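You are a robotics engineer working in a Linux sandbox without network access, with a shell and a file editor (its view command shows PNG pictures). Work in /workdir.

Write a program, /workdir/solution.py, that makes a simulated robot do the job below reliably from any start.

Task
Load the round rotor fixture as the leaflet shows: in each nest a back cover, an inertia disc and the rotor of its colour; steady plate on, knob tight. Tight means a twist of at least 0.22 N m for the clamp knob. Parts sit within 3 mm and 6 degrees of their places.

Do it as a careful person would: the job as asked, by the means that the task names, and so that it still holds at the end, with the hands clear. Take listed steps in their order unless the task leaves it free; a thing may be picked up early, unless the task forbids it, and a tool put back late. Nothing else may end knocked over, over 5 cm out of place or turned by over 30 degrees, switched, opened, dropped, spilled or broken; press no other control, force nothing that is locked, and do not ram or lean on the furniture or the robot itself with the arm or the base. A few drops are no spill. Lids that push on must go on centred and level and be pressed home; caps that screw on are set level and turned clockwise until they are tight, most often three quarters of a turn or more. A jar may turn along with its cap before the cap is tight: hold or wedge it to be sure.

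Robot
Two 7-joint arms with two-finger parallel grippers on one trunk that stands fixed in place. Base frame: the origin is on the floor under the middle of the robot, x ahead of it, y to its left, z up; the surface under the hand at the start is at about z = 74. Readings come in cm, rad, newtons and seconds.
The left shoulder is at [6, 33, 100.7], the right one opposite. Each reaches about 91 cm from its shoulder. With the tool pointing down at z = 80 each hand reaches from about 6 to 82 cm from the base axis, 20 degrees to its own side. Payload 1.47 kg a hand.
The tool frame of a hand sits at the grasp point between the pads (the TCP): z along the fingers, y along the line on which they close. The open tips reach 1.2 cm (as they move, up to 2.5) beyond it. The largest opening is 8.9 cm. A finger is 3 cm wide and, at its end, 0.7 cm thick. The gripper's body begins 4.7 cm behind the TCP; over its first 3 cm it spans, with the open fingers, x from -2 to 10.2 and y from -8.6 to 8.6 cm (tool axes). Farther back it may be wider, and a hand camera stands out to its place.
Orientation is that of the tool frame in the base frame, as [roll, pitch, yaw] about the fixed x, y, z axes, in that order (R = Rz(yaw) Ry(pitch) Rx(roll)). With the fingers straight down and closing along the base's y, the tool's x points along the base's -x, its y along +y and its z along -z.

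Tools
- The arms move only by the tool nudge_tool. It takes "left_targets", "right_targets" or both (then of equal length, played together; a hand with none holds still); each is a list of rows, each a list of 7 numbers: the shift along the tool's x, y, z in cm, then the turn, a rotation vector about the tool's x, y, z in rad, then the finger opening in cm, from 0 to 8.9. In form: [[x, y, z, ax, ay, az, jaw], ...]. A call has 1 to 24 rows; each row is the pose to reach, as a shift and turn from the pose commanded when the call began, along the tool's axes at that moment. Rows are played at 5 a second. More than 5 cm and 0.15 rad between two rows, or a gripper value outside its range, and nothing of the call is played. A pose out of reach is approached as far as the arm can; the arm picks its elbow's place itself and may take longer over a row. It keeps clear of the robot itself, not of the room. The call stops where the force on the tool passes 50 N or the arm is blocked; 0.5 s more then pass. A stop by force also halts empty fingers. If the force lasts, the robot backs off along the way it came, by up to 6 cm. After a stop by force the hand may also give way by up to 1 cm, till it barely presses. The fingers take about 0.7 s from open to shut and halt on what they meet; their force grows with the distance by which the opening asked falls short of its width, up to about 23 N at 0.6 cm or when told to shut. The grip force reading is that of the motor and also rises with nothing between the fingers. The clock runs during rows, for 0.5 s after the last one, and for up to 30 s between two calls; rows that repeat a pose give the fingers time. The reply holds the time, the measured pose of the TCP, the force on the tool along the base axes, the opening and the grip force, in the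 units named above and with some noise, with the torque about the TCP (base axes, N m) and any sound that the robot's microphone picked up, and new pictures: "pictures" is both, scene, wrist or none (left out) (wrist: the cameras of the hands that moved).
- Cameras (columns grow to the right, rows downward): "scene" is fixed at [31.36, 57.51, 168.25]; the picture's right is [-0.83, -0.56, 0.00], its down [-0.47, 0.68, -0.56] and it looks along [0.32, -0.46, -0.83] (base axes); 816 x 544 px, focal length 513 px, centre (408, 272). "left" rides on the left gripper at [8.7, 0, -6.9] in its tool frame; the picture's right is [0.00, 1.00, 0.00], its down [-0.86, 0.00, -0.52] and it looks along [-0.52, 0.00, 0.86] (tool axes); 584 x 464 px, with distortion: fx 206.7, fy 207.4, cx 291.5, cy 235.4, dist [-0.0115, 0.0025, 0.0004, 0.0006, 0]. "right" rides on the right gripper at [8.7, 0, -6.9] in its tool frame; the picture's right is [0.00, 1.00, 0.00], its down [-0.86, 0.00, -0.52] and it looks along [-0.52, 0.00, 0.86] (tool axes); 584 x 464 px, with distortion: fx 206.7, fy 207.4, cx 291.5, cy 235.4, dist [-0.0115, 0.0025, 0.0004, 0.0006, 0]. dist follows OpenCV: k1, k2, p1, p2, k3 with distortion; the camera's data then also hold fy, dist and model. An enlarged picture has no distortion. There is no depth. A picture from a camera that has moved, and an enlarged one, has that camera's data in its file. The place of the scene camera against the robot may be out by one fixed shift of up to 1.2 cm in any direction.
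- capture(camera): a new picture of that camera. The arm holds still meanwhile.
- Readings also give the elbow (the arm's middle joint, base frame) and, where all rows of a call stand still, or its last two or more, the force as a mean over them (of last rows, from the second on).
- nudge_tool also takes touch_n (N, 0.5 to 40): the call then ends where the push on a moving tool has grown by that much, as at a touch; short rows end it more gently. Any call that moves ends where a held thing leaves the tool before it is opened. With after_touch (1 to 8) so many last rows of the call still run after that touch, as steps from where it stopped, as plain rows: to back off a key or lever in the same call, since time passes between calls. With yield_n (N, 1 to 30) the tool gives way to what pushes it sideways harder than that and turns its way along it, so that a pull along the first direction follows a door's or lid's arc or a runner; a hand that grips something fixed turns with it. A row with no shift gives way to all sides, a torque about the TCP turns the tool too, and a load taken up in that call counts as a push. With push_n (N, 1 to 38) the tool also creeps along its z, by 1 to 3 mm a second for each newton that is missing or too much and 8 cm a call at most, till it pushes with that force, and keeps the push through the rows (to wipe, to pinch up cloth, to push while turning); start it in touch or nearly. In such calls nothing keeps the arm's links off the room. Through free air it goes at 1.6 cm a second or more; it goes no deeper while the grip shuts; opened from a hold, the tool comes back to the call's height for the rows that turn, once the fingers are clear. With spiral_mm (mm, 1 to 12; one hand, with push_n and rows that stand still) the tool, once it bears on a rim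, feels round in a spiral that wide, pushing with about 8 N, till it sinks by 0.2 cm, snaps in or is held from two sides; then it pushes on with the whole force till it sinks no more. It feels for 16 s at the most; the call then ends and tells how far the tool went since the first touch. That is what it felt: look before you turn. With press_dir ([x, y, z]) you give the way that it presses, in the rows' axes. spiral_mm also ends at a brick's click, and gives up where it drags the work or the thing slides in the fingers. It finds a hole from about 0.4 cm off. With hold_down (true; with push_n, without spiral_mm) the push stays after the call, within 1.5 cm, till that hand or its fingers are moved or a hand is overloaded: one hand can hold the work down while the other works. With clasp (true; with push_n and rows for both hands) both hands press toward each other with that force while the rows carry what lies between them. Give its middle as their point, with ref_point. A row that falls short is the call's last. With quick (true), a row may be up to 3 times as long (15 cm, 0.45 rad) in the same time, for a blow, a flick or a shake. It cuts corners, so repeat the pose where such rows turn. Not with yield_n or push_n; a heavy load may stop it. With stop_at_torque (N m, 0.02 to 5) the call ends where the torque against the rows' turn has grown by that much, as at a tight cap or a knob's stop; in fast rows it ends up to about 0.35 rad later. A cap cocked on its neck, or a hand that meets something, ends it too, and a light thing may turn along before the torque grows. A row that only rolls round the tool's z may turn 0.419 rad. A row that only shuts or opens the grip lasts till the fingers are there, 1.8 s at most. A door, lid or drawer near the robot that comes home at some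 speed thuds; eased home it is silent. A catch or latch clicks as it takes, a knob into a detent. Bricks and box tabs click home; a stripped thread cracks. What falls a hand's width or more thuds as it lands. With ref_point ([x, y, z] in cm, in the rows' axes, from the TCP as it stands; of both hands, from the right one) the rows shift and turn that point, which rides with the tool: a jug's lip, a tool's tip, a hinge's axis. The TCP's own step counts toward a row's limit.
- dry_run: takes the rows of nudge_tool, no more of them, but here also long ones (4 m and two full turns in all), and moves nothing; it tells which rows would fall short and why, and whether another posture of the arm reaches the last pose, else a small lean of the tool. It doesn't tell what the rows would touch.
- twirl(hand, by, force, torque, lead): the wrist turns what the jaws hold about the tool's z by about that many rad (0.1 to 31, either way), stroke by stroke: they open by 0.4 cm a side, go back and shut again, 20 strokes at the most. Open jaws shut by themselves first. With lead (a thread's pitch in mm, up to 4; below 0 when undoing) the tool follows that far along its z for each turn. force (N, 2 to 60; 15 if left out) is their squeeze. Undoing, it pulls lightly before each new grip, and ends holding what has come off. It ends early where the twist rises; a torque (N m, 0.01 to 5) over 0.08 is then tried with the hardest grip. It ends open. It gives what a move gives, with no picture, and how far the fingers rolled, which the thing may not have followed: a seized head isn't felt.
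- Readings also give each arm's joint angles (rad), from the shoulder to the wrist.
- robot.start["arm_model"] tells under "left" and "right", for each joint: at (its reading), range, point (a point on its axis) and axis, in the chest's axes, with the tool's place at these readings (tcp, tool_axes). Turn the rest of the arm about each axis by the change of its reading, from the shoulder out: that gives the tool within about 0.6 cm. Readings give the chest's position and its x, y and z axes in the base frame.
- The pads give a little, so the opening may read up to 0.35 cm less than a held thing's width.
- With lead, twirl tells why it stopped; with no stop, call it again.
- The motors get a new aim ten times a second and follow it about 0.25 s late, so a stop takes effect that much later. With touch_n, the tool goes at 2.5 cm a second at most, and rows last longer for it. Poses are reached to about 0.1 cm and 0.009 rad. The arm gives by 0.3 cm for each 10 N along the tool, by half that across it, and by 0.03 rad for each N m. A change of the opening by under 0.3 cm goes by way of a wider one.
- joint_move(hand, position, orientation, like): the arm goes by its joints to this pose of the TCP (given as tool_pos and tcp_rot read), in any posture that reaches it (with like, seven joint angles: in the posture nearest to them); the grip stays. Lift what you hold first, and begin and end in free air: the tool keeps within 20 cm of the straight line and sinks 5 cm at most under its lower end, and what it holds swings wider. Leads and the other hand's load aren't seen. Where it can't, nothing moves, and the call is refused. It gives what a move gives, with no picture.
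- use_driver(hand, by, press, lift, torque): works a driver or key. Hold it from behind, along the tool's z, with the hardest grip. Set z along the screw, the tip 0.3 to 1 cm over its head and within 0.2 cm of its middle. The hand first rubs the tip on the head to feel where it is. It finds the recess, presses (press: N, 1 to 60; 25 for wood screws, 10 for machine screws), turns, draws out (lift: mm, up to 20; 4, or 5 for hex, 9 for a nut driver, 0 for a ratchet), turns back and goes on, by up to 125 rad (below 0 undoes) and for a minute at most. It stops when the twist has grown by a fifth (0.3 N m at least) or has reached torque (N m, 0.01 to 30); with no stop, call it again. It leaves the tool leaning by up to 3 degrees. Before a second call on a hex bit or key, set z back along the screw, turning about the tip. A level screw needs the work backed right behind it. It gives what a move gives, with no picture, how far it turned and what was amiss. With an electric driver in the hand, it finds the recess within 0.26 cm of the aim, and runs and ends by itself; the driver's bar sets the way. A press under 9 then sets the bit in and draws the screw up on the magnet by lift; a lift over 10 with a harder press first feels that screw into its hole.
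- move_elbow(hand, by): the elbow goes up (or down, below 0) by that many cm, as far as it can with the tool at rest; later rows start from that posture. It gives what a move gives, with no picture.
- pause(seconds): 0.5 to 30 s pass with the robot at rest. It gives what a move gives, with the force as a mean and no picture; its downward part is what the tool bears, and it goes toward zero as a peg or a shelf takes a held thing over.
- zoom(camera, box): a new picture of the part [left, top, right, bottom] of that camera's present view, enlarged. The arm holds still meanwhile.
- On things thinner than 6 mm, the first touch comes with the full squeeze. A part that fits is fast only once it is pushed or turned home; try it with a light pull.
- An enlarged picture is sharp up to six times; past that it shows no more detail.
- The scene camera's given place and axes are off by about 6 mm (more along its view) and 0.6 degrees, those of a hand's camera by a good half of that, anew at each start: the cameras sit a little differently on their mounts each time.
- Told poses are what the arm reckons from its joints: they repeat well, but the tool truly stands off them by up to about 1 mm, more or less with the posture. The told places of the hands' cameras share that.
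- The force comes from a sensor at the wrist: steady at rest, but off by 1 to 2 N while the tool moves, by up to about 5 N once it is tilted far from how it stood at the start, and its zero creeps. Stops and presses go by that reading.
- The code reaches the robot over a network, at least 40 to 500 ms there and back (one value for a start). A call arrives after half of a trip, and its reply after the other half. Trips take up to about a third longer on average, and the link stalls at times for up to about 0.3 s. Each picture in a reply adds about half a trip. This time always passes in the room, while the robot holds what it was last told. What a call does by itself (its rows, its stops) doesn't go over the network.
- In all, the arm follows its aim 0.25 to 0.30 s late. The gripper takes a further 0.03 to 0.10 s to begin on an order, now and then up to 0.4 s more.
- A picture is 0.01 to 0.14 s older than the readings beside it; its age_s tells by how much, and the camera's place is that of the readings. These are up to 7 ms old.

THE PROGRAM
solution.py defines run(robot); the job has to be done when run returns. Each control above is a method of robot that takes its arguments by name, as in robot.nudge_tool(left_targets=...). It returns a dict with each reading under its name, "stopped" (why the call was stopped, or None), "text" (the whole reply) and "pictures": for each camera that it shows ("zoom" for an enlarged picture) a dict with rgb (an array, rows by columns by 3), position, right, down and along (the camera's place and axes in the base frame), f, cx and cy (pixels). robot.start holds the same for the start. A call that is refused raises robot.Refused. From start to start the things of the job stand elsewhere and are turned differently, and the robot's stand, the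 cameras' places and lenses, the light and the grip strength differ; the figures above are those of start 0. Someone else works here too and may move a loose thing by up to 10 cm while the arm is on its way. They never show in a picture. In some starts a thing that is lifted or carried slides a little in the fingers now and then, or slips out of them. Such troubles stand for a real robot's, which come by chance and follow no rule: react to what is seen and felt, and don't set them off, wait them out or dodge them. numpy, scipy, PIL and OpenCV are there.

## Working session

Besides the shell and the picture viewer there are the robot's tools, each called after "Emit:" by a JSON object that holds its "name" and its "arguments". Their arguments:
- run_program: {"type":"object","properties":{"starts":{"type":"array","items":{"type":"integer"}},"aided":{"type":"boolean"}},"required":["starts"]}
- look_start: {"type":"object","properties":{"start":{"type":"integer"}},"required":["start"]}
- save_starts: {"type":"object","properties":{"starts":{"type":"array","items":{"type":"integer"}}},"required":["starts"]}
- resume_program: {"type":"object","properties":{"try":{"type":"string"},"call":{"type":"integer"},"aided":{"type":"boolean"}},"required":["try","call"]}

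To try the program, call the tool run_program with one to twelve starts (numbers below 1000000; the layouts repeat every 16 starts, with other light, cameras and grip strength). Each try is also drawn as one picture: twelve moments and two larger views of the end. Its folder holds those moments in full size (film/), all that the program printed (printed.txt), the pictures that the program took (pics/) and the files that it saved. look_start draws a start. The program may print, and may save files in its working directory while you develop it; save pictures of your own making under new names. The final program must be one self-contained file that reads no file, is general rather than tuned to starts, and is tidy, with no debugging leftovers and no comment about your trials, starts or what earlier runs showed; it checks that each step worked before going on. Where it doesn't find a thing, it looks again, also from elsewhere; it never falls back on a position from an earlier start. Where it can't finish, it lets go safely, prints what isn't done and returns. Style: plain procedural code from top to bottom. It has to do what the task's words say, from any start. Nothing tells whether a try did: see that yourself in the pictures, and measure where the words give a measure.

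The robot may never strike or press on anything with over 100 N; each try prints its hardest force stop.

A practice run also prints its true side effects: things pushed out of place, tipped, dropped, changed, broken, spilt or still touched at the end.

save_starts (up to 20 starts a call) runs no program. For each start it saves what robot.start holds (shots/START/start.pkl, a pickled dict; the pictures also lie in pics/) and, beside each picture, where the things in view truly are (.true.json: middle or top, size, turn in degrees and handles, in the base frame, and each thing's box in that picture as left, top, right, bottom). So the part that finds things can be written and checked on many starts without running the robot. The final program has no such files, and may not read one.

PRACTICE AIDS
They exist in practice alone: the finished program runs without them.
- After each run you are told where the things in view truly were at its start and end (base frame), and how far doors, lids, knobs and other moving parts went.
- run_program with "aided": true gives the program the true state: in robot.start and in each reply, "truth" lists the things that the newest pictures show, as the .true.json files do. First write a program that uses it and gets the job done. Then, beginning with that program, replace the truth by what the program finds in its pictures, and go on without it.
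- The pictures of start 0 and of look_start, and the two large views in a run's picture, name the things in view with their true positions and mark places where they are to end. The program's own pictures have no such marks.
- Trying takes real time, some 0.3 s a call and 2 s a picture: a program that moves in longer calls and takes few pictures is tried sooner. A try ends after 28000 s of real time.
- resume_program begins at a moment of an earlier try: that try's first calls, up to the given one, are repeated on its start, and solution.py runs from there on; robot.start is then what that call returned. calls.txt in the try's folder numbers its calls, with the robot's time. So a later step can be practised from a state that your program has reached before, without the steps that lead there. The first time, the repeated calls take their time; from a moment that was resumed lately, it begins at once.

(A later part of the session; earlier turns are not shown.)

```bash
cd /workdir; cat src/a_head.py src/b_models.py
```

```text
"""Load the round rotor fixture: covers, discs, rotors, steady plate, clamp knob.

Lengths are in cm and angles in rad. A part's frame has its origin in the middle
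of its underside and z along its axis. A hand's pose is [x, y, z, roll, pitch, yaw];
its yaw is the side on which the camera stands and is never wrapped.
"""
from itertools import product

import cv2
import numpy as np
from scipy.optimize import least_squares
from scipy.spatial.transform import Rotation

PI = np.pi
UP = np.array([0, 0, 1.0])
SIDE = {'left': 1, 'right': -1}
COLOURS = ('yellow', 'red', 'blue')
NEST_RADIUS = 6.6
PLATTER_HEIGHT = 2.6
POST_SHOULDER = 10.2
STUD_TOP = 13.85
CORE_TOP = {'yellow': 6.8, 'red': 5.8, 'blue': 7.8}

# For each kind of part: how many there are, its height, how high its axis is when it lies on its side,
# the width at which it is gripped, how far above its underside the fingertips end, how far behind
# their middle its axis stays, and by how much the hand is turned against it.
PARTS = {'cover': (3, 1.8, 2.85, 5.7, 0.62, 0.45, 0),
         'disc': (3, 1.4, 2.1, 4.2, 0.55, 0.45, 0),
         'plate': (1, 2.2, None, 3.3, 0.95, 0, PI / 3),
         'knob': (1, 2.4, 1.75, 3.5, 0.5, 0, PI / 8),
         **{colour: (1, 12.5, 1.42, 1.2, max(7.3, CORE_TOP[colour] + 0.5), 0, 0) for colour in COLOURS}}
COUNT, HEIGHT, RADIUS, WIDTH, GRIP_HEIGHT, INSET, TURN = (
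    {kind: row[k] for kind, row in PARTS.items()} for k in range(7))

BRIGHT = np.array([1, 1, 1]) / 3
DARK = -BRIGHT
EITHER = np.zeros(3)
WARM = np.array([1.0, 0, -1])
TINT = {'yellow': np.array([0.5, 0.5, -1]), 'red': np.array([1, -0.5, -0.5]),
        'blue': np.array([-0.7, -0.3, 1])}

readings = {}
hands = {'left': {}, 'right': {}}
things = []
room = {}


# Geometry

def rigid(x=0, y=0, z=0, roll=0, pitch=0, yaw=0):
    cr, cp, cy = np.cos([roll, pitch, yaw])
    sr, sp, sy = np.sin([roll, pitch, yaw])
    return np.array([[cy * cp, cy * sp * sr - sy * cr, cy * sp * cr + sy * sr, x],
                     [sy * cp, sy * sp * sr + cy * cr, sy * sp * cr - cy * sr, y],
                     [-sp, cp * sr, cp * cr, z],
                     [0, 0, 0, 1]])


def inverse(frame):
    return np.linalg.inv(frame)


def apply(frame, points):
    return np.asarray(points) @ frame[:3, :3].T + frame[:3, 3]


def wrap(angle, period=2 * PI):
    return (angle + period / 2) % period - period / 2


def heading(frame):
    return np.arctan2(frame[1, 0], frame[0, 0])


def toward(angle):
    return np.array([np.cos(angle), np.sin(angle), 0])


def apart(a, b):
    return np.hypot(a[0] - b[0], a[1] - b[1])


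# The edges that each thing shows, given the eye's place and the upward direction in the thing's frame.
# An edge is a row: a point, its tangent, and how the colour on its left differs from that on its right.

def line(a, b, shade, count):
    a, b = np.array(a, float), np.array(b, float)
    along = (np.arange(count)[:, None] + 0.5) / count
    return np.c_[a + along * (b - a), np.tile(np.r_[(b - a) / np.linalg.norm(b - a), shade], (count, 1))]


def arc(centre, radius, shade, count, middle=0, half=PI):
    a = middle + half * (2 * (np.arange(count) + 0.5) / count - 1)
    c, s = np.cos(a), np.sin(a)
    return np.c_[centre + radius * np.c_[c, s, 0 * a], -s, c, 0 * a, np.tile(shade, (count, 1))]


def moved(frame, edges):
    return np.c_[apply(frame, edges[:, :3]), edges[:, 3:6] @ frame[:3, :3].T, edges[:, 6:]]


def facing(eye, radius):
    """The direction of the eye from a cylinder's axis, and half of the arc that faces it."""
    return np.arctan2(eye[1], eye[0]), np.arccos(min(1, radius / (np.hypot(eye[0], eye[1]) + 1e-6)))


def flanks(eye, radius, low, high, shade, count):
    a, half = facing(eye, radius)
    if half < 0.5:
        return np.zeros((0, 9))
    left, right = radius * toward(a + half), radius * toward(a - half)
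    return np.r_[line(left + low * UP, left + high * UP, shade, count),
                 line(right + high * UP, right + low * UP, shade, count)]


def turned_over(kind):
    return rigid(z=HEIGHT[kind], pitch=PI)


def fixture_edges(eye):
    edges = []
    for nest, colour in enumerate(COLOURS):
        for side in range(4):
            rib = rigid(yaw=nest * 2 * PI / 3) @ rigid(NEST_RADIUS) @ rigid(yaw=side * PI / 2) @ rigid(3.18)
            for face in (rib, rib @ rigid(yaw=PI)):
                x, _, z = apply(inverse(face), eye)
                out, up = max((0.25, 0), (0.25, 0.33), (0.09, 0.5), key=lambda p: p[0] + (0.25 - x) / z * p[1])
                edges.append(moved(face, line([out, -1.7, up], [out, 1.7, up], TINT[colour], 6)))
    return np.concatenate(edges)


def seen_from_side(eye, up):
    return abs(up[2]) < 0.7 and abs(eye[2] - 1) < 0.55 * np.linalg.norm(eye)


def cover_edges(eye, up):
    if seen_from_side(eye, up):
        side = rigid(yaw=round(facing(eye, 1)[0] / (PI / 2)) * PI / 2)
        return moved(side, np.r_[line([2.85, -2.4, 0.02], [2.85, 2.4, 0.02], WARM, 12),
                                 line([2.85, 2.4, 1.78], [2.85, -2.4, 1.78], WARM, 12),
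                                 line([2.85, 2.4, 0.1], [2.85, 2.4, 1.7], EITHER, 5),
                                 line([2.85, -2.4, 1.7], [2.85, -2.4, 0.1], EITHER, 5),
                                 line([2.85, -2.4, 1.28], [2.85, 2.4, 1.28], DARK, 8)])
    bearing_height = 1.29 if eye[2] > 0 else 1.8
    edges = [arc(bearing_height * UP, 0.873, DARK, 12), arc(bearing_height * UP, 0.698, BRIGHT, 12)]
    for side in range(4):
        turn = rigid(yaw=side * PI / 2)
        edges += [moved(turn, line([2.82, -half, 1.8], [2.82, half, 1.8], shade, 5))
                  for half, shade in ((2.4, WARM), (2, EITHER))]
        if eye[2] > 0:
            edges.append(moved(turn, arc([2.25, 2.25, 1.8], 0.255, DARK, 12)))
    return moved(rigid() if eye[2] > 0 else turned_over('cover'), np.concatenate(edges))


def disc_edges(eye, up):
    face = rigid() if eye[2] > 0.7 else turned_over('disc')
    a, half = facing(apply(face, eye), 2.1)
    if seen_from_side(eye, up):
        return moved(face, np.r_[arc(0 * UP, 2.03, DARK, 16, a, half), arc(1.4 * UP, 2.03, BRIGHT, 16, a, half),
                                 flanks(apply(face, eye), 2.096, 0.2, 1.2, DARK, 5)])
    return moved(face, np.r_[arc(1.4 * UP, 0.71, BRIGHT, 32), arc(1.4 * UP, 0.581, DARK, 12, a, 1.2),
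                             arc(1.3 * UP, 2.096, DARK, 28, a + PI, PI - half),
                             arc(0.07 * UP, 2.096, DARK, 16, a, half)])


def behind_star(eye, points, low, high):
    """For each point, whether the line of sight through it meets the knob's star-shaped grip."""
    rays = (points - eye) / np.linalg.norm(points - eye, axis=1, keepdims=True)
    enter, leave = (((z - points[:, 2]) / (rays[:, 2] + 1e-9)).clip(-4, 4) for z in (low, high))
    x, y, z = (points + np.linspace(enter, leave, 25)[..., None] * rays).T
    radius = 1.892 - 0.296 * abs(wrap(np.arctan2(y, x), PI / 4)) / (PI / 8)
    return ((np.hypot(x, y) < radius) & (low - 0.01 < z) & (z < high + 0.01)).any(axis=1)


def knob_edges(eye):
    slope = (eye[2] - 1.5) / (apart(eye, UP) + 1e-6)
    low, high = 0.6 + 0.12 * min(1, abs(slope)), 2.37
    shade = DARK + 0.5 * WARM
    corners = [(1.596 if k % 2 else 1.892) * toward(k * PI / 8) for k in range(3)]
    lobe = [line(a + z * UP, b + z * UP, shade, 4) for a, b in zip(corners, corners[1:]) for z in (low, high)]
    if abs(slope) < 1.2:
        lobe.append(line(corners[0] + 0.9 * UP, corners[0] + 2.2 * UP, shade, 5))
    edges = np.concatenate([moved(rigid(yaw=k * PI / 4), np.concatenate(lobe)) for k in range(8)])
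    points = edges[:, :3]
    left = np.cross(eye - points, edges[:, 3:6])
    left *= 0.04 / np.linalg.norm(left, axis=1, keepdims=True)
    outline = 1 * behind_star(eye, points + left, low, high) - behind_star(eye, points - left, low, high)
    edges[:, 6:] *= outline[:, None]
    a, _ = facing(eye, 1)
    if slope < -0.25:
        past_boss = apart((points + (eye - points) * points[:, 2:] / (points[:, 2:] - eye[2])).T, UP) > 1.15
        return np.r_[edges[(outline != 0) & past_boss], arc(0.04 * UP, 1.09, EITHER, 16), arc(0.06 * UP, 0.43, BRIGHT, 10)]
    if slope < 0.3:
        return np.r_[edges[outline != 0], arc(0.03 * UP, 1.1, EITHER, 8, a, 0.9), flanks(eye, 1.1, 0.05, 0.4, EITHER, 2)]
    return edges[outline != 0]


def plate_edges(eye):
    edges = [arc(2.2 * UP, 0.617, DARK, 12), arc(2.2 * UP, 1.648, BRIGHT + WARM, 8, facing(eye, 1)[0] + PI, 1.3)]
    centre = np.array([NEST_RADIUS, 0, 0.72])
    for arm in range(3):
        turn = rigid(yaw=arm * 2 * PI / 3)
        a, half = facing(apply(inverse(turn), eye) - centre, 1.39)
        rim = arc(centre, 1.39, TINT['yellow'], 24, 0, 2.3)
        rim[(rim[:, :3] - centre) @ toward(a) > 1.39 * np.cos(half), 2] = 0.2
        edges.append(moved(turn, np.r_[rim, arc(centre, 0.68, -TINT['yellow'], 8, a, 1.2),
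                                       line([5, 0.74, 0.72], [2.4, 0.74, 0.72], BRIGHT + WARM, 4),
                                       line([2.4, -0.74, 0.72], [5, -0.74, 0.72], BRIGHT + WARM, 4)]))
    return np.concatenate(edges)


def rotor_edges(eye, up, colour):
    a, half = facing(eye, 0.6)
    tint = TINT[colour]
    edges = [flanks(eye, 0.609, 8.5, 9.6, tint, 4), arc(8.4 * UP, 0.609, tint, 8, a, 0.7 * half),
             arc(9.81 * UP, 0.609, -tint, 8, a, 0.7 * half), flanks(eye, 1.42, 3, CORE_TOP[colour] - 0.4, EITHER, 6),
             arc(2.93 * UP, 1.42, EITHER, 10, a, 0.7 * facing(eye, 1.42)[1])]
    if eye[2] > 14:
        edges.append(arc(12.5 * UP, 0.418, tint, 20))
    if up[2] < 0.7:
        edges += [flanks(eye, 0.6, 10, 12.3, EITHER, 4), flanks(eye, 0.4, 0.2, 2, EITHER, 4),
                  arc(0.05 * UP, 0.4, WARM, 3, a, 0.6), arc(12.4 * UP, 0.6, -WARM, 3, a, 0.6)]
    return np.concatenate(edges)


def holder_edges(eye):
    corners = np.array([[9, -3, 0], [9, 3, 0], [-9, 3, 0], [-9, -3, 0], [9, -3, 0]])
    edges = []
    for a, b in zip(corners, corners[1:]):
        lift = 0.05 * UP if np.cross(b - a, UP) @ (eye - a) > 0 else 2.87 * UP
        edges.append(line(a + lift, b + lift, WARM, int(apart(a, b))))
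    return np.concatenate(edges)


def edges_of(kind, eye, up):
    if kind in COLOURS:
        return rotor_edges(eye, up, kind)
    if kind in ('cover', 'disc'):
        return (cover_edges if kind == 'cover' else disc_edges)(eye, up)
    return {'fixture': fixture_edges, 'plate': plate_edges, 'knob': knob_edges, 'holder': holder_edges}[kind](eye)


# The room that things and hands take up: convex solids, each given by points on its surface.

def block(x0, x1, y0, y1, z0, z1):
    axes = [np.linspace(a, b, int(np.ceil(abs(b - a))) + 1) for a, b in ((x0, x1), (y0, y1), (z0, z1))]
    points = np.stack(np.meshgrid(*axes), axis=-1).reshape(-1, 3)
    return points[((points == points.min(0)) | (points == points.max(0))).any(1)]


def drum(radius, low, high):
    rim = arc(0 * UP, radius, EITHER, max(10, int(7 * radius)))[:, :3]
    return np.concatenate([rim + z * UP for z in np.linspace(low, high, int(high - low) + 2)])


def solids_of(kind):
    if kind in COLOURS:
        return [drum(0.6, 0, 12.5), drum(1.43, 2.4, CORE_TOP[kind])]
    if kind == 'plate':
        arm = [block(1, 6, -0.75, 0.75, 0, 0.75), drum(1.4, 0, 0.75) + [NEST_RADIUS, 0, 0]]
        return [drum(1.65, 0, 2.2)] + [apply(rigid(yaw=k * 2 * PI / 3), s) for k in range(3) for s in arm]
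    if kind == 'fixture':
        ribs = [apply(rigid(yaw=k * 2 * PI / 3) @ rigid(NEST_RADIUS) @ rigid(yaw=side * PI / 2),
                      block(2.93, 3.43, -2, 2, 0, 0.5)) for k in range(3) for side in range(4)]
        return ribs + [block(-11.5, 11.5, -11.5, 11.5, -PLATTER_HEIGHT, -1.6), drum(10.9, -1.6, 0),
                       drum(1, 0, POST_SHOULDER), drum(0.5, POST_SHOULDER, STUD_TOP)]
    return {'cover': [block(-2.85, 2.85, -2.85, 2.85, 0, 1.8)], 'disc': [drum(2.1, 0, 1.4)],
            'knob': [drum(1.9, 0, 2.4)], 'holder': [block(-9, 9, -3, 3, 0, 2.9)]}[kind]


def solids_at(kind, frame):
    return [apply(frame, solid) for solid in solids_of(kind)]


def points_at(kind, frame):
    return np.concatenate(solids_at(kind, frame))


def rests(kind):
    """A part's frames when it lies about the origin of a level surface: upright, on its side, upside down."""
    if kind == 'plate':
        return [rigid()]
    on_side = rigid(z=RADIUS[kind], pitch=PI / 2) @ rigid(z=-HEIGHT[kind] / 2, yaw=-TURN[kind])
    if kind in COLOURS:
        return [on_side]
    return [rigid(), on_side] + ([] if kind == 'disc' else [turned_over(kind)])


def middle_of(kind, frame):
    return apply(frame, HEIGHT.get(kind, 0) / 2 * UP)


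def tip_depth(gap):
    """How far the fingertips reach beyond the TCP."""
    return np.sqrt(5.5 ** 2 - (gap / 2 - 0.904) ** 2) - 2.944


def gripper_solids(gap):
    half, tip = gap / 2, tip_depth(gap)
    knuckle = 5.4 + 0.72 * half
    finger = [block(-1.6, 1.6, half, half + 0.7, tip - 1.2, tip),
              block(-1.6, 1.6, half, half + 1.3, tip - 4.5, tip - 1.2),
              block(-1.6, 1.6, half + 0.7, half + 2.5, -4.4, tip - 3),
              block(-1.6, 1.6, half + 0.7, (half + 2.5 + knuckle) / 2, -4.4, -2.5),
              block(-1.6, 1.6, 2, knuckle, -8, -4)]
    body = [block(-2, 2, -5.1, 5.1, -6, -4.4), block(-3.75, 3.75, -5.1, 5.1, -16, -6), drum(5.5, -30, -16)[::3],
            block(-5.6, -3.75, -1.6, 1.6, -11.9, -8.2), block(3.75, 10.9, -1.8, 1.8, -10, -6.3)]
    return finger + [solid * [1, -1, 1] for solid in finger] + body
```

```bash
cd /workdir; cat src/c_vision.py src/d_space.py src/e_motion.py
```

```text
# Finding things in a picture

# The turn after which a thing looks the same, and how far from its axis that shows.
SYMMETRY = {'fixture': (2 * PI, 8), 'cover': (PI / 2, 3.2), 'knob': (PI / 4, 1.9), 'plate': (2 * PI / 3, 6.6),
            'holder': (PI, 7)}


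def make_view(pictures, tool, mount):
    """Join enlarged pictures that were taken from one place into one view."""
    focal = pictures[0]['f']
    corners = [(np.array([[0, 0], p['rgb'].shape[1::-1]]) - [p['cx'], p['cy']]) * focal / p['f'] for p in pictures]
    centre = -np.min(corners, axis=(0, 1))
    size = tuple(np.round(np.max(corners, axis=(0, 1)) + centre).astype(int).tolist())
    image = np.zeros((size[1], size[0], 3), np.float32)
    hidden = np.ones(image.shape[:2], np.uint8)
    for p in pictures:
        scale = focal / p['f']
        warp = np.c_[scale * np.eye(2), centre - scale * np.array([p['cx'], p['cy']])]
        covered = cv2.warpAffine(np.ones(p['rgb'].shape[:2], np.float32), warp, size) > 0.99
        image[covered] = cv2.warpAffine(p['rgb'].astype(np.float32), warp, size)[covered]
        hidden[covered] = 0
    return {'image': cv2.GaussianBlur(image, (0, 0), 0.8), 'hidden': hidden, 'focal': focal, 'centre': centre,
            'tool': tool, 'camera': tool @ mount}


def project(view, points):
    local = (points - view['camera'][:3, 3]) @ view['camera'][:3, :3]
    return view['centre'] + view['focal'] * local[..., :2] / np.maximum(local[..., 2:], 0.5)


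def pixels_per_cm(view, point):
    return view['focal'] / max((point - view['camera'][:3, 3]) @ view['camera'][:3, 2], 3)


def sample(image, places, outside=0):
    grid = places.astype(np.float32).reshape(len(places), -1, 2)
    values = cv2.remap(image, grid, None, cv2.INTER_LINEAR, borderValue=(outside,) * 3)
    return values.reshape(places.shape[:-1] + image.shape[2:])


def expected_edges(view, kind, frame):
    """A thing's edge points in the base frame, their normals in the picture and their shades."""
    edges = moved(frame, edges_of(kind, apply(inverse(frame), view['camera'][:3, 3]), frame[2, :3]))
    along = project(view, edges[:, :3] + 0.01 * edges[:, 3:6]) - project(view, edges[:, :3])
    along /= np.linalg.norm(along, axis=1, keepdims=True) + 1e-9
    return edges[:, :3], np.c_[along[:, 1], -along[:, 0]], edges[:, 6:]


def scan(view, kind, rest, low, high, step, count):
    """The best places of a thing that lies in the pose `rest`, over all shifts in a box and all turns.

    A thing on its side is turned by no more than a quarter turn either way.
    """
    low, high = np.array(low, float), np.array(high, float)
    blur = 0.3 * step * pixels_per_cm(view, np.r_[(low + high) / 2, rest[2, 3]])
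    shades = np.log(cv2.GaussianBlur(view['image'], (0, 0), blur) + 12)
    shades[view['hidden'] > 0] = np.nan
    period, radius = SYMMETRY.get(kind, (2 * PI, 0)) if rest[2, 2] ** 2 > 0.5 else (PI, 4)
    yaws = wrap(np.linspace(0, period, int(period * radius / (1.2 * step)) + 1, endpoint=False), period)
    tiles = np.ceil((high - low) / 11).astype(int)
    size = (high - low) / tiles
    dx, dy = np.meshgrid(*[np.arange(-s / 2, (s + step) / 2, step) for s in size])
    shifts = np.c_[dx.ravel(), dy.ravel(), np.zeros(dx.size)]
    found = []
    for tile in np.ndindex(*tiles):
        middle = low + (np.array(tile) + 0.5) * size
        for yaw in yaws:
            frame = rigid(*middle, yaw=yaw) @ rest
            points, normals, weights = expected_edges(view, kind, frame)
            offsets = 0.6 * step * pixels_per_cm(view, points.mean(0)) * normals
            alive = shifts
            for every, keep in ((len(points) // 14 | 1, 40), (1, 2)):
                places = project(view, points[::every] + alive[:, None])
                rise = sample(shades, places + offsets[::every], np.nan) - sample(shades, places - offsets[::every], np.nan)
                votes = np.where(weights[::every].any(1), np.einsum('snc,nc->sn', rise, weights[::every]),
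                                 abs(rise).mean(2) - 0.05)
                scores = np.nan_to_num(votes / 0.2).clip(-1, 1).mean(1)
                order = np.argsort(-scores)[:keep]
                alive = alive[order]
            found += [(scores[k], rigid(*shift) @ frame) for k, shift in zip(order, alive)]
    best = []
    for score, frame in sorted(found, key=lambda f: -f[0]):
        if len(best) < count and score > 0.2 and all(apart(frame[:, 3], other[:, 3]) > 2 for other in best):
            best.append(frame)
    return best


def nearest_edges(view, points, normals, weights, reach):
    """For each point the place of the strongest fitting edge along its normal, and whether there is one."""
    places = project(view, points)
    steps = np.arange(-reach - 2, reach + 2.1, 0.5)
    across = places[:, None] + steps[:, None] * normals[:, None]
    along = normals[:, None, ::-1] * [1.5, -1.5]
    colours = sum(sample(view['image'], across + k * along) for k in (-1, 0, 1)) / 3
    change = (colours[:, 4:] - colours[:, :-4]) / (colours.mean(1, keepdims=True) + 10)
    rise = np.einsum('nsc,nc->ns', change, weights)
    either = ~weights.any(axis=1)
    rise[either] = abs(change[either]).mean(2)
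    steps = steps[2:-2]
    peak = (rise[:, 1:-1] >= rise[:, 2:]) & (rise[:, 1:-1] >= rise[:, :-2])
    best = np.argmax((rise * np.exp(-0.5 * (steps / reach) ** 2))[:, 1:-1] * peak, axis=1)
    rows = np.arange(len(best))
    a, b, c = (rise[rows, best + k] for k in range(3))
    shift = steps[best + 1] + 0.5 * np.clip(0.5 * (a - c) / np.minimum(a - 2 * b + c, -1e-6), -1, 1)
    in_sight = sample(view['hidden'], places[:, None], 1)[:, 0] == 0
    return places + shift[:, None] * normals, in_sight & peak[rows, best] & (b > 0.05), in_sight


def fit(view, kind, guess, slack, doubt):
    """Fit a thing's edges to a view, from a guess that is good to `doubt` cm.

    `slack` tells how far it may shift and turn in the base axes. The result holds its frame and
    the share of the edges in sight that were found where they belong.
    """
    slack = np.array(slack, float)
    middle = expected_edges(view, kind, guess)[0].mean(0)
    pivot = rigid(*apply(guess, apply(inverse(guess), middle) * UP))
    scale = pixels_per_cm(view, middle)
    change = np.zeros(6)

    def frame_for(values):
        return pivot @ rigid(*values) @ inverse(pivot) @ guess

    for reach in np.tile(np.geomspace(max(doubt * scale, 2.5), 2, 4), 2):
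        frame = frame_for(change)
        points, normals, weights = expected_edges(view, kind, frame)
        seen, good, in_sight = nearest_edges(view, points, normals, weights, reach)
        own, seen, normals = apply(inverse(frame), points[good]), seen[good], normals[good]

        def misses(values):
            return ((project(view, apply(frame_for(values), own)) - seen) * normals).sum(1)

        for _ in range(3):
            miss = misses(change)
            slope = np.stack([misses(change + 1e-5 * e) - miss for e in np.eye(6)], axis=1) / 1e-5
            trust = 1 / (1 + (4 * miss / reach) ** 2)
            change = change - np.linalg.solve(slope.T @ (slope * trust[:, None]) + np.diag(slack ** -2),
                                              slope.T @ (trust * miss) + change / slack ** 2)
    close = abs(misses(change)) < max(0.8, 0.035 * scale)
    return {'kind': kind, 'frame': frame_for(change), 'quality': close.sum() / max(in_sight.sum(), 0.6 * len(points)),
            'support': close.sum() - 0.6 * (in_sight.sum() - close.sum()), 'points': own[close], 'seen': seen[close], 'normals': normals[close]}


def solve_mount(sightings, mount, fixture):
    """The camera's true place on its hand, and the fixture's frame, from views of the ribs."""
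    def frames(values):
        return mount @ rigid(*values[:6]), fixture @ rigid(*values[6:9], yaw=values[9])

    def misses(values):
        camera, frame = frames(values)
        rows = [((project(dict(view, camera=view['tool'] @ camera), apply(frame, match['points'])) - match['seen'])
                 * match['normals']).sum(1) for view, match in sightings]
        return np.concatenate(rows + [values * [4, 4, 4, 200, 200, 200, 0, 0, 10, 0]])

    solution = least_squares(misses, np.zeros(10), x_scale=[1, 1, 1, 0.03, 0.03, 0.03, 1, 1, 1, 0.1])
    return *frames(solution.x), np.median(abs(solution.fun))


# Where the hands can go

CELL = 0.25
MAP_CORNER = np.array([10, -80])
MAP_SHAPE = (400, 640)
UPPER_ARM, FOREARM = 29.3, 35.1
STEEPEST = 1.0
WRIST = np.r_[drum(6.5, -4, -4), drum(3.5, -7, -7)]


def cells(points):
    return ((points[..., :2] - MAP_CORNER) / CELL).round().astype(int).clip(0, np.array(MAP_SHAPE) - 1)


def widened(heights, margin):
    size = 2 * round(margin / CELL) + 1
    return cv2.dilate(heights, cv2.getStructuringElement(cv2.MORPH_ELLIPSE, (size, size)))


def known_solids(without=None):
    return [solid for thing in things if thing is not without for solid in solids_at(thing['kind'], thing['frame'])]


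def height_map(without=None):
    """The height of whatever stands on each spot of the table."""
    solids = solids_at('fixture', room['fixture']) + known_solids(without)
    heights = np.full(MAP_SHAPE, room['table'], np.float32)
    for solid in sorted(solids, key=lambda s: s[:, 2].max()):
        hull = cv2.convexHull(cells(solid)[:, ::-1].astype(np.int32))
        cv2.fillConvexPoly(heights, hull, float(solid[:, 2].max()))
    return np.maximum(heights, room['backdrop'])


def clearance(heights, points):
    index = cells(points)
    return (points[..., 2] - heights[index[..., 0], index[..., 1]]).min()


def shoulder(hand):
    return np.array([6, 33 * SIDE[hand], 0]) + readings['chest position']


def bearing(hand, point):
    away = point[:2] - shoulder(hand)[:2]
    return np.arctan2(away[1], away[0])


def hand_pose(hand, tool):
    """The pose that gives a tool frame, with the wrist rolled as little as it can be."""
    ahead = bearing(hand, tool[:3, 3])
    return np.r_[tool[:3, 3], PI + wrap(np.arctan2(tool[2, 1], tool[2, 2]) - PI), -np.arcsin(tool[2, 0]),
                 ahead + wrap(heading(tool) - ahead)]


def upright(x, y, z, yaw, tilt=0):
    return np.array([x, y, z, PI, -tilt, yaw])


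def raised(pose, by):
    return pose + [0, 0, by, 0, 0, 0]


def wrist(hand, pose):
    """The middle of the wrist, which stands off the tool's axis on the side of the shoulder."""
    axis = rigid(*pose)[:3, 2]
    flange = pose[:3] - 24.7 * axis
    aside = shoulder(hand) - flange
    aside -= (aside @ axis) * axis
    return flange + 7.6 * aside / np.linalg.norm(aside)


def wrist_bend(hand, pose, joint):
    """The sine of the angle by which the tool points below the line of the forearm, with the elbow up."""
    line_out = joint - shoulder(hand)
    length = np.linalg.norm(line_out)
    corner = np.arccos(min(1, (length ** 2 + FOREARM ** 2 - UPPER_ARM ** 2) / (2 * length * FOREARM)))
    dip = corner + 0.22 - np.arcsin(line_out[2] / length)
    return -rigid(*pose)[:3, 2] @ (np.sin(dip) * toward(bearing(hand, joint)) + np.cos(dip) * UP)


def spare_reach(hand, pose):
    """How much farther the arm could stretch; below 0 for a pose that it cannot or should not take."""
    joint = wrist(hand, pose)
    length = np.linalg.norm(joint - shoulder(hand))
    lean = np.arccos(-np.cos(pose[3]) * np.cos(pose[4]))
    roll = abs(pose[5] - bearing(hand, joint))
    return min(64.2 - length, length - 22, 20 * (2.78 - 0.2 * lean - roll), 100 * (STEEPEST - lean),
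               20 * (wrist_bend(hand, pose, joint) - 0.15),
               pose[1] * SIDE[hand] + 22, pose[0] - 26, joint[1] * SIDE[hand] + 20, joint[0] - 14)


def arm_points(hand, pose, body):
    """Points that ride with the tool, together with the underside of the wrist, in the base frame."""
    return np.r_[apply(rigid(*pose), body), wrist(hand, pose) + WRIST]


def headroom(hand, pose, wanted):
    """How much of a wanted lift stays within reach."""
    while wanted > 0 and spare_reach(hand, raised(pose, wanted)) < 0:
        wanted -= 0.5
    return max(wanted, 0)


def between(start, end, step, turn):
    count = max(np.linalg.norm((end - start)[:3]) / step, np.linalg.norm((end - start)[3:]) / turn, 1)
    return np.linspace(start, end, int(np.ceil(count - 1e-6)) + 1)[1:]


def grip_depth(load):
    """How far a held part could slide down before it left the fingers."""
    tips = apply(inverse(load['frame']), [[x, 0, tip_depth(WIDTH[load['kind']])] for x in (-1, 1)])
    return max(HEIGHT[load['kind']] - tips[:, 2].min(), 0.3)


def route(hand, goal):
    """Waypoints of a short way to a pose, or None where none is free.

    A load is carried low, and round other things rather than over them.
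    """
    state = hands[hand]
    start, load = state['aim'], state['load']
    body = gripper_solids(state['gap'])
    if load:
        for slide in (0, max(0, grip_depth(load) - 1)):
            body += solids_at(load['kind'], load['frame'] @ rigid(z=-slide))
    body = np.concatenate(body)
    heights = widened(height_map(), 1)
    crowded = (widened(heights, 2.5) > room['table'] + 0.5) * bool(load)
    halfway = tuple((start + goal)[:2] / 2)
    choices = []
    for via in [halfway] + [(x, y) for x in range(34, 78, 6) for y in range(-42, 43, 6)]:
        there, onward = (apart(end, via) * (1 + 2 * crowded[tuple(cells(np.linspace(end[:2], via, 15)).T)].mean())
                         for end in (start, goal))
        for level in max(start[2], goal[2]) + np.array([0, 1.5, 3, 5, 8, 11, 14, 18, 24]):
            for low in [level] + [start[2] + up for up in (0, 2.5) if load and start[2] + up < level - 4]:
                cost = there + onward + 3 * (via != halfway) + 2 * level
                cost += bool(load) * (there * (low - start[2]) + onward * (level - start[2])) / 8
                choices += [(cost + abs(share - 0.5), via, low, level, share) for share in (0.1, 0.5, 0.9)]
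    for _, via, low, level, share in sorted(choices):
        turned = (start + share * (goal - start))[3:]
        way = [raised(start, headroom(hand, start, low - start[2]))]
        way += [np.r_[via, height, turned] for height in sorted({low, level})]
        way += [raised(goal, headroom(hand, goal, level - goal[2]))]
        poses = np.concatenate([between(a, b, 1, 0.1) for a, b in zip(way, way[1:])])
        poses = np.concatenate([poses[k::8] for k in (0, 4, 2, 6, 1, 3, 5, 7)])
        if all(spare_reach(hand, pose) > -0.3 and clearance(heights, arm_points(hand, pose, body)) > 1 for pose in poses):
            return way + [goal]
    return None

# Moving and looking

USUAL_POSTURE = [0, -0.6, 0, 2.2, 0, 1.5, 0]


def note(reply):
    readings.update(reply)
    for hand, state in hands.items():
        state['gap'] = readings[hand + '_finger_gap']
    return reply['stopped']


def measured(hand):
    pose = np.r_[readings[hand + '_tool_pos'], readings[hand + '_tcp_rot']]
    yaw = bearing(hand, pose) + SIDE[hand] * readings[hand + '_joint angles'][6]
    pose[3], pose[5] = PI + wrap(pose[3] - PI), yaw + wrap(pose[5] - yaw)
    return pose


def move(robot, hand, waypoints, step=4, turn=0.14, **options):
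    """Go through poses along straight lines. True if the hand got to the last one."""
    state = hands[hand]
    corners = [state['aim']] + list(waypoints)
    poses = np.concatenate([between(a, b, step, turn) for a, b in zip(corners, corners[1:])])
    for first in range(0, len(poses), 24):
        batch = poses[first:first + 24]
        shifts = [inverse(rigid(*state['aim'])) @ rigid(*pose) for pose in batch]
        rows = [np.r_[s[:3, 3], Rotation.from_matrix(s[:3, :3]).as_rotvec(), state['jaw']].tolist() for s in shifts]
        stopped = note(robot.nudge_tool(**{hand + '_targets': rows}, **options))
        miss = measured(hand) - batch[-1]
        astray = np.linalg.norm(miss[:3]) > 0.4 or np.linalg.norm(miss[3:]) > 0.04
        pushing = np.linalg.norm(readings[hand + '_ft_force']) > 6
        state['aim'] = batch[-1] + miss * (1 if stopped else 0 if pushing else 1 if astray else 0.3)
        JOINTS.append((hand, measured(hand), readings[hand + '_joint angles']))  #DBG
        if stopped or astray:
            if 'touch_n' not in options or 'as much as' not in (stopped or ''): say('STOP', hand, stopped, batch[-1], miss, readings[hand + '_ft_force'], readings[hand + '_joint angles'])  #DBG
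            return False
    return True


def set_jaws(robot, hand, opening):
    hands[hand]['jaw'] = float(min(opening, 8.9))
    move(robot, hand, [hands[hand]['aim']] * 2)


def lift(robot, hand, by, step=2):
    aim = hands[hand]['aim']
    return move(robot, hand, [raised(aim, headroom(hand, aim, by))], step)


def twisted(hand):
    """Whether the wrist has bent through to its other side, where its joints soon come to their ends."""
    angles = readings[hand + '_joint angles']
    return angles[5] < 0 or abs(angles[4]) > 1.8


def travel(robot, hand, goal):
    """Go to a pose along a free way, with the other hand parked. True if the hand got there."""
    other = 'right' if hand == 'left' else 'left'
    if hands[other]['aim'][1] * SIDE[other] < 30 or hands[other]['aim'][2] < 100:
        park(robot, other)
    if twisted(hand) and not hands[hand]['load']:
        park(robot, hand)
    return go(robot, hand, goal)


def go(robot, hand, goal):
    way = route(hand, goal)
    say('go', hand, goal, 'via', *([w[:3].round(0) for w in way[:-1]] if way else ['NO ROUTE']))  #DBG
    return way is not None and move(robot, hand, way, 2.5 if hands[hand]['load'] else 4)


def park(robot, hand):
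    """Take an empty hand to its own side of the table, with the arm in its usual posture."""
    state = hands[hand]
    goal = upright(34, 44 * SIDE[hand], 106, 0)
    for _ in range(3):
        if not twisted(hand) and go(robot, hand, goal) and not twisted(hand):
            return
        lift(robot, hand, 4)
    lift(robot, hand, goal[2] - state['aim'][2])
    if state['aim'][2] < room['table'] + 24:
        raise RuntimeError(f'the {hand} hand finds no way out')
    say('NOTE joint move', hand, readings[hand + '_joint angles'])  #DBG
    note(robot.joint_move(hand=hand, position=goal[:3].tolist(), orientation=goal[3:].tolist(), like=USUAL_POSTURE))
    state['aim'] = measured(hand)


def look(robot, hand, points, margin=0, zoom=None):
    """A view of some points from the hand's camera, as large as fits into one picture or at a given zoom."""
    note(robot.pause(seconds=0.5))
    state = hands[hand]
    tool = rigid(*measured(hand))
    lens = state['lens']
    plain = {'camera': tool @ state['mount'], 'focal': lens['f'], 'centre': np.array([lens['cx'], lens['cy']])}
    size = np.array(lens['rgb'].shape[1::-1])
    places = project(plain, points)
    border = margin * pixels_per_cm(plain, points.mean(0))
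    low, high = (places.min(0) - border).clip(0, size - 20), (places.max(0) + border).clip(20, size)
    tile = size / (zoom or min(6, (size / (high - low)).min()))
    count = np.ceil((high - low) / tile - 1e-6).astype(int)
    pictures = []
    for index in np.ndindex(*count):
        middle = ((low + high) / 2 + 0.97 * tile * (np.array(index) - (count - 1) / 2)).clip(tile / 2, size - tile / 2)
        box = np.r_[middle - tile / 2, middle + tile / 2].round().astype(int).tolist()
        pictures.append(robot.zoom(camera=hand, box=box)['pictures']['zoom'])
    view = make_view(pictures, tool, state['mount'])
    view['log'] = log_view(hand, pictures, tool)  #DBG
    return hiding(view, [apply(tool, solid) for solid in gripper_solids(state['gap'])[:-1]])


def hiding(view, solids, level=0, within=np.inf):
    """The view without what lies behind some solids, as far as they are above a level and within a distance."""
    hidden = view['hidden'].copy()
    for solid in solids:
        away = solid - view['camera'][:3, 3]
        points = solid[(solid[:, 2] > level) & (away @ view['camera'][:3, 2] > 1) & (np.linalg.norm(away, axis=1) < within)]
        if len(points) > 2:
            cv2.fillConvexPoly(hidden, cv2.convexHull(project(view, points).round().astype(np.int32)), 1)
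    return dict(view, hidden=hidden)


def unobstructed(view, points, without=None, more=()):
    """The view without what the post, known things and further solids hide of some points."""
    solids = solids_at('fixture', room['fixture'])[-2:] + known_solids(without) + list(more)
    return hiding(view, solids, points[:, 2].max() + 0.2, np.linalg.norm(points - view['camera'][:3, 3], axis=1).max())
```

```bash
cd /workdir; cat src/f_find.py
```

```text
# Taking stock

FLAT = (1, 1, 0.02, 1e-3, 1e-3, 0.3)
LOOSE = (1, 1, 1, 0.3, 0.3, 0.3)
HELD = (0.5, 0.5, 0.5, 0.006, 0.006, 0.1)
LOOKOUTS = ((49, 32, 118, PI / 2), (42, 14, 116, 2.2), (52, 12, 114, -PI / 2), (55, 20, 105, 0.5))
ROUND_VIEWS = ((2, -0.3), (0.7, 0.3), (-0.8, 0.3), (-2.2, 0))


def lookout(hand, index):
    x, y, z, yaw = LOOKOUTS[index]
    return upright(x, y * SIDE[hand], z, yaw * SIDE[hand], 0.5 if abs(yaw) < 1 else 0)


def viewpoint(hand, point, height, roll, tilt):
    """A pose in reach from which the hand's camera looks down at a point."""
    yaw = bearing(hand, point) + roll * SIDE[hand]
    pose = upright(*(point + (0.3 * height - 4.3 - (height + 4) * tilt) * toward(yaw) + height * UP), yaw, tilt)
    nearer = between(pose, np.r_[lookout(hand, 1)[:2], pose[2:]], 1, 1)
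    return next((p for p in [pose, *nearer] if spare_reach(hand, p) > 2), nearer[-1])


def work_area(hand):
    near, far = sorted((-16 * SIDE[hand], 64 * SIDE[hand]))
    return np.array([[22, near], [86, far]])


def overview(robot, hand, area):
    return look(robot, hand, block(*area.T.ravel(), room['table'], room['table']), zoom=3)


def looks_right(view, match):
    """False for a rotor whose band has another colour, and for a knob whose supposed top is not plain."""
    kind, frame = match['kind'], match['frame']
    eye = apply(inverse(frame), view['camera'][:3, 3])
    if kind == 'knob' and eye[2] > 0.3 * np.linalg.norm(eye):
        rings = np.stack([arc(2.4 * UP, radius, EITHER, 12)[:, :3] for radius in (0.2, 0.75, 1.3)])
        inner, middle, outer = np.log(sample(view['image'], project(view, apply(frame, rings))) @ BRIGHT + 12)
        return np.median(abs(middle - (inner + outer) / 2)) < 0.2
    if kind in COLOURS:
        band = np.stack([arc(z * UP, 0.6, EITHER, 5, facing(eye, 1)[0], 0.5)[:, :3] for z in (8.8, 9.1, 9.4)])
        red, green, blue = np.median(sample(view['image'], project(view, apply(frame, band))), axis=(0, 1))
        return kind == ('blue' if blue > red else 'yellow' if green - blue > red - green else 'red')
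    return True


def guesses_near(view, kind, frame, within):
    middle = middle_of(kind, frame)[:2]
    return scan(view, kind, rigid(*-middle) @ frame, middle - within, middle + within, 0.2 if within < 1.5 else 0.4, 1)


def refind(view, kind, frame, within, slack=FLAT):
    """The best match of a thing near a frame, lying as it does there; None if there is no good one."""
    matches = [fit(view, kind, guess, slack, 0.3) for guess in guesses_near(view, kind, frame, within)]
    return next((m for m in matches if m['quality'] > 0.55 and looks_right(view, m)), None)


def fallen_poses(kind):
    """The poses in which a part that fell is looked for."""
    poses = rests(kind) + [rigid(yaw=PI) @ rest for rest in rests(kind) if abs(rest[2, 2]) < 0.5 and kind != 'disc']
    return poses + [rigid(z=0.4)] * (kind in COLOURS)


def loosely(view, kind, guess):
    """The match of a part that may lean or lie on something else; None if there is no good one."""
    match = fit(view, kind, guess, FLAT, 0.4)
    if match['quality'] < 0.7:
        middle = rigid(*middle_of(kind, guess))
        leans = [rigid()] + [rigid(0, 0, 0, *0.4 * toward(k * PI / 3)) for k in range(6)]
        loose = max((fit(view, kind, middle @ lean @ inverse(middle) @ guess, LOOSE, 0.5) for lean in leans),
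                    key=lambda m: m['quality'])
        match = loose if loose['quality'] > match['quality'] + 0.1 else match
    return match if match['quality'] > 0.5 and looks_right(view, match) else None


def recognise(view, kind, frame, within):
    """The best match of a part near a frame, whether it lies as it does there or in another way."""
    base = rigid(*middle_of(kind, frame)[:2], points_at(kind, frame)[:, 2].min())
    matches = []
    for start in [frame] + [base @ rest for rest in fallen_poses(kind)]:
        matches += filter(None, [loosely(view, kind, guess) for guess in guesses_near(view, kind, start, within)])
        if kind != 'knob' and any(m['quality'] > 0.85 for m in matches):
            break
    return max(matches, key=lambda m: m['support'] + 4 * (m is matches[0]), default=None)


def detect(view, kind, rest, area):
    matches = [refind(view, kind, guess, 0.7) for guess in scan(view, kind, rest, *area, 0.5, 7)]
    return sorted(filter(None, matches), key=lambda m: -m['quality'])


def find_fixture(robot):
    for index in range(len(LOOKOUTS)):
        for hand in hands:
            if not move(robot, hand, [lookout(hand, index)]):
                continue
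            view = overview(robot, hand, work_area(hand))
            hands[hand]['overview'] = view
            found = detect(view, 'fixture', rigid(z=room['table'] + PLATTER_HEIGHT), [[42, -22], [76, 22]])
            move(robot, hand, [lookout(hand, 0)])
            if found:
                room['fixture'] = found[0]['frame']
                return
    raise RuntimeError('the fixture was not found')


def calibrate(robot, hand):
    """Learn how the hand's camera really sits, and where the fixture is, from views all round it."""
    state = hands[hand]
    centre = room['fixture'][:3, 3]
    views = [state['overview']]
    for roll, tilt in ROUND_VIEWS:
        if travel(robot, hand, viewpoint(hand, centre, 21, roll, tilt)):
            views.append(look(robot, hand, drum(10.5, 0, 0) + centre))
    sightings = [(view, refind(view, 'fixture', room['fixture'], 2, (1, 1, 1, 0.03, 0.03, 0.1))) for view in views]
    sightings = [(view, match) for view, match in sightings if match]
    if len(sightings) < 4:
        raise RuntimeError(f'the {hand} camera does not see the nests')
    state['mount'], state['fixture'], error = solve_mount(sightings, state['mount'], room['fixture'])
    say('calibrated', hand, len(sightings), state['mount'][:3, 3], state['fixture'][:3, 3], heading(state['fixture']), error)  #DBG
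    if error > 1:
        raise RuntimeError(f'the views of the {hand} camera do not agree')
    state['overview']['camera'] = state['overview']['tool'] @ state['mount']


def map_table(views):
    """Note where the table top is, and how high the leaflet that leans back behind the fixture may be."""
    grid = np.stack(np.meshgrid(*map(np.arange, MAP_SHAPE), indexing='ij'), axis=-1) * CELL + MAP_CORNER
    ground = np.dstack([grid, np.full(MAP_SHAPE, room['table'])])
    table, seen = np.zeros((2,) + MAP_SHAPE, bool)
    for view in views:
        places = project(view, ground)
        in_sight = sample(view['hidden'], places, 1) == 0
        blueness = np.log(sample(view['image'], places) + 12) @ -WARM
        usual = np.median(blueness[in_sight & (abs(grid[..., 0] - 50) < 20) & (abs(grid[..., 1]) < 50)])
        table |= in_sight & (abs(blueness - usual) < 0.17)
        seen |= in_sight
    table |= (abs(apply(inverse(room['fixture']), ground)[..., :2]) < 12).all(axis=-1)
    table = cv2.medianBlur(table.astype(np.uint8), 5)
    disc = cv2.getStructuringElement(cv2.MORPH_ELLIPSE, (45, 45))
    room['top'] = cv2.morphologyEx(table, cv2.MORPH_CLOSE, disc) > 0
    covered = (widened((~room['top']).astype(np.uint8), 2.5) > table) & (grid[..., 0] > room['fixture'][0, 3])
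    depth = np.cumsum(covered & seen, axis=0) * CELL * covered
    room['backdrop'] = (room['table'] + np.minimum(1.4 * depth, 27)).astype(np.float32)


def loose_things(kind):
    return [t for t in things if t['kind'] == kind and not t['home']]


def missing(kind):
    return sum(t['kind'] == kind for t in things) < COUNT[kind]


def forget(*gone):
    things[:] = [t for t in things if all(t is not g for g in gone)]


def remember(kind, frame, quality=1, home=False):
    """Put a sighting into the list of things, in place of an earlier one of the same thing."""
    middle = middle_of(kind, frame)
    forget(*[t for t in loose_things(kind) if apart(middle_of(kind, t['frame']), middle) < 1.5])
    things.append({'kind': kind, 'frame': frame, 'quality': quality, 'home': home})


def take_stock(view, area):
    """List what stands upright on the table, and in the holder."""
    view = hiding(view, solids_at('fixture', room['fixture']))
    found = [match for kind in ('holder', *PARTS)
             for match in detect(view, kind, rigid(z=room['table'] + (0.6 if kind in COLOURS else 0)), area)]
    taken = []
    for match in sorted(found, key=lambda m: -m['quality']):
        kind, place = match['kind'], match['frame'][:3, 3]
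        rivals = [m for m in taken if 'holder' not in (kind, m['kind']) and apart(m['frame'][:, 3], place) < 3]
        if (match['quality'] > (0.6 if kind == 'holder' else 0.66) and room['top'][tuple(cells(place))]
                and not rivals and sum(m['kind'] == kind for m in taken) < COUNT.get(kind, 1)):
            taken.append(match)
            remember(kind, match['frame'], match['quality'])
            say('  seen', kind, place, '%.0f' % np.degrees(heading(match['frame'])), 'q %.2f' % match['quality'])  #DBG


def is_new(view, match):
    """False for a match that is only another sight of a listed part, or that lies under the table."""
    middle = middle_of(match['kind'], match['frame'])
    twins = [middle_of(t['kind'], t['frame']) for t in things if t['kind'] == match['kind']]
    gaps = [apart(project(view, middle), project(view, twin)) / pixels_per_cm(view, middle) for twin in twins]
    return min(gaps, default=9) > 0.8 and middle[2] > room['table'] - 0.5


def spread(a, b):
    """How far apart the middles of two matches are."""
    return np.linalg.norm(middle_of(a['kind'], a['frame']) - middle_of(b['kind'], b['frame']))


def hunt(view, kind, area):
    """What may be a fallen part, on the table or on the fixture and in any pose; the likeliest first."""
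    centre = room['fixture'][:3, 3]
    on_fixture = centre[:2] + [[-12], [12]]
    levels = [(room['table'], area), (centre[2], on_fixture), (centre[2] + HEIGHT['cover'], on_fixture)]
    levels += [(centre[2] + POST_SHOULDER + 2, on_fixture)] * (kind in ('plate', 'knob'))
    found = []
    for (level, box), rest in product(levels, fallen_poses(kind)):
        for rough in scan(view, kind, rigid(z=level) @ rest, *box, 0.5, 7):
            found += [loosely(view, kind, guess) for guess in guesses_near(view, kind, rough, 0.7)]
    found = sorted((m for m in found if m and is_new(view, m)), key=lambda m: -m['support'])
    return [m for k, m in enumerate(found) if all(spread(m, better) > 1.5 for better in found[:k])]


def examine(robot, hand, kind, frame, without=None):
    """Look from close by at a part that should lie in a frame. Gives its match, or None."""
    points = points_at(kind, frame)
    view = unobstructed(look(robot, hand, points, 1.4), points, without)
    match = recognise(view, kind, frame, 1.2)
    show(view, 'pick ' + kind, [match], frame)  #DBG
    return match if match and (without or is_new(view, match)) else None


def confirm(robot, hand, kind, frame):
    """Go and see whether a part really lies in a frame, and list it if two views from close by agree."""
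    heights = widened(height_map(), 1.5)
    body = np.concatenate(gripper_solids(8.9))
    middle = middle_of(kind, frame)
    top = (points_at(kind, frame)[:, 2].max() - middle[2]) / 2
    sightings, misses = [], 0
    for roll in (0.4, -1.2, 1.9, -2.3):
        poses = [viewpoint(hand, middle, top + height, roll, 0.2) for height in (10, 14, 19, 24)]
        pose = next((p for p in poses if clearance(heights, arm_points(hand, p, body)) > 1.5), None)
        if pose is None or not travel(robot, hand, pose):
            continue
        match = examine(robot, hand, kind, frame)
        if match and match['quality'] > 0.6:
            if any(spread(match, earlier) < 0.7 for earlier in sightings):
                match = max(sightings + [match], key=lambda m: m['support'])
                remember(kind, match['frame'], match['quality'])
                return
            sightings.append(match)
        else:
            misses += 1
        if misses > 1 + len(sightings):
            return


def search(robot, kind, first):
    """Look below a hand, then at the table and the fixture from many sides, till no part of a kind is missing."""
    other = 'right' if first == 'left' else 'left'
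    below, centre = np.r_[hands[first]['aim'][:2], room['fixture'][2, 3]], room['fixture'][:3, 3]
    near = [(first, viewpoint(first, point, 22, *way), point[:2] + [[-16], [16]])
            for point, way in zip((below, below, centre, centre), ROUND_VIEWS[1::2] + ROUND_VIEWS[::2])]
    wide = [(hand, lookout(hand, index), work_area(hand)) for index in range(len(LOOKOUTS)) for hand in (first, other)]
    leads = []
    for hand, pose, area in near[:1] + wide[:2] + near[1:] + wide[2:]:
        set_jaws(robot, hand, 8.9)
        if not travel(robot, hand, pose):
            continue
        view = overview(robot, hand, area)
        take_stock(view, area)
        fresh = hunt(view, kind, area) if missing(kind) else []
        leads += fresh
        for match in fresh[:4]:
            show(view, 'hunt ' + kind, [match], match['frame'])  #DBG
            if missing(kind) and sum(lead['support'] for lead in leads if spread(lead, match) < 1.2) > 45:
                leads = [lead for lead in leads if spread(lead, match) >= 1.2]
                confirm(robot, hand, kind, match['frame'])
        if not missing(kind):
            return
```

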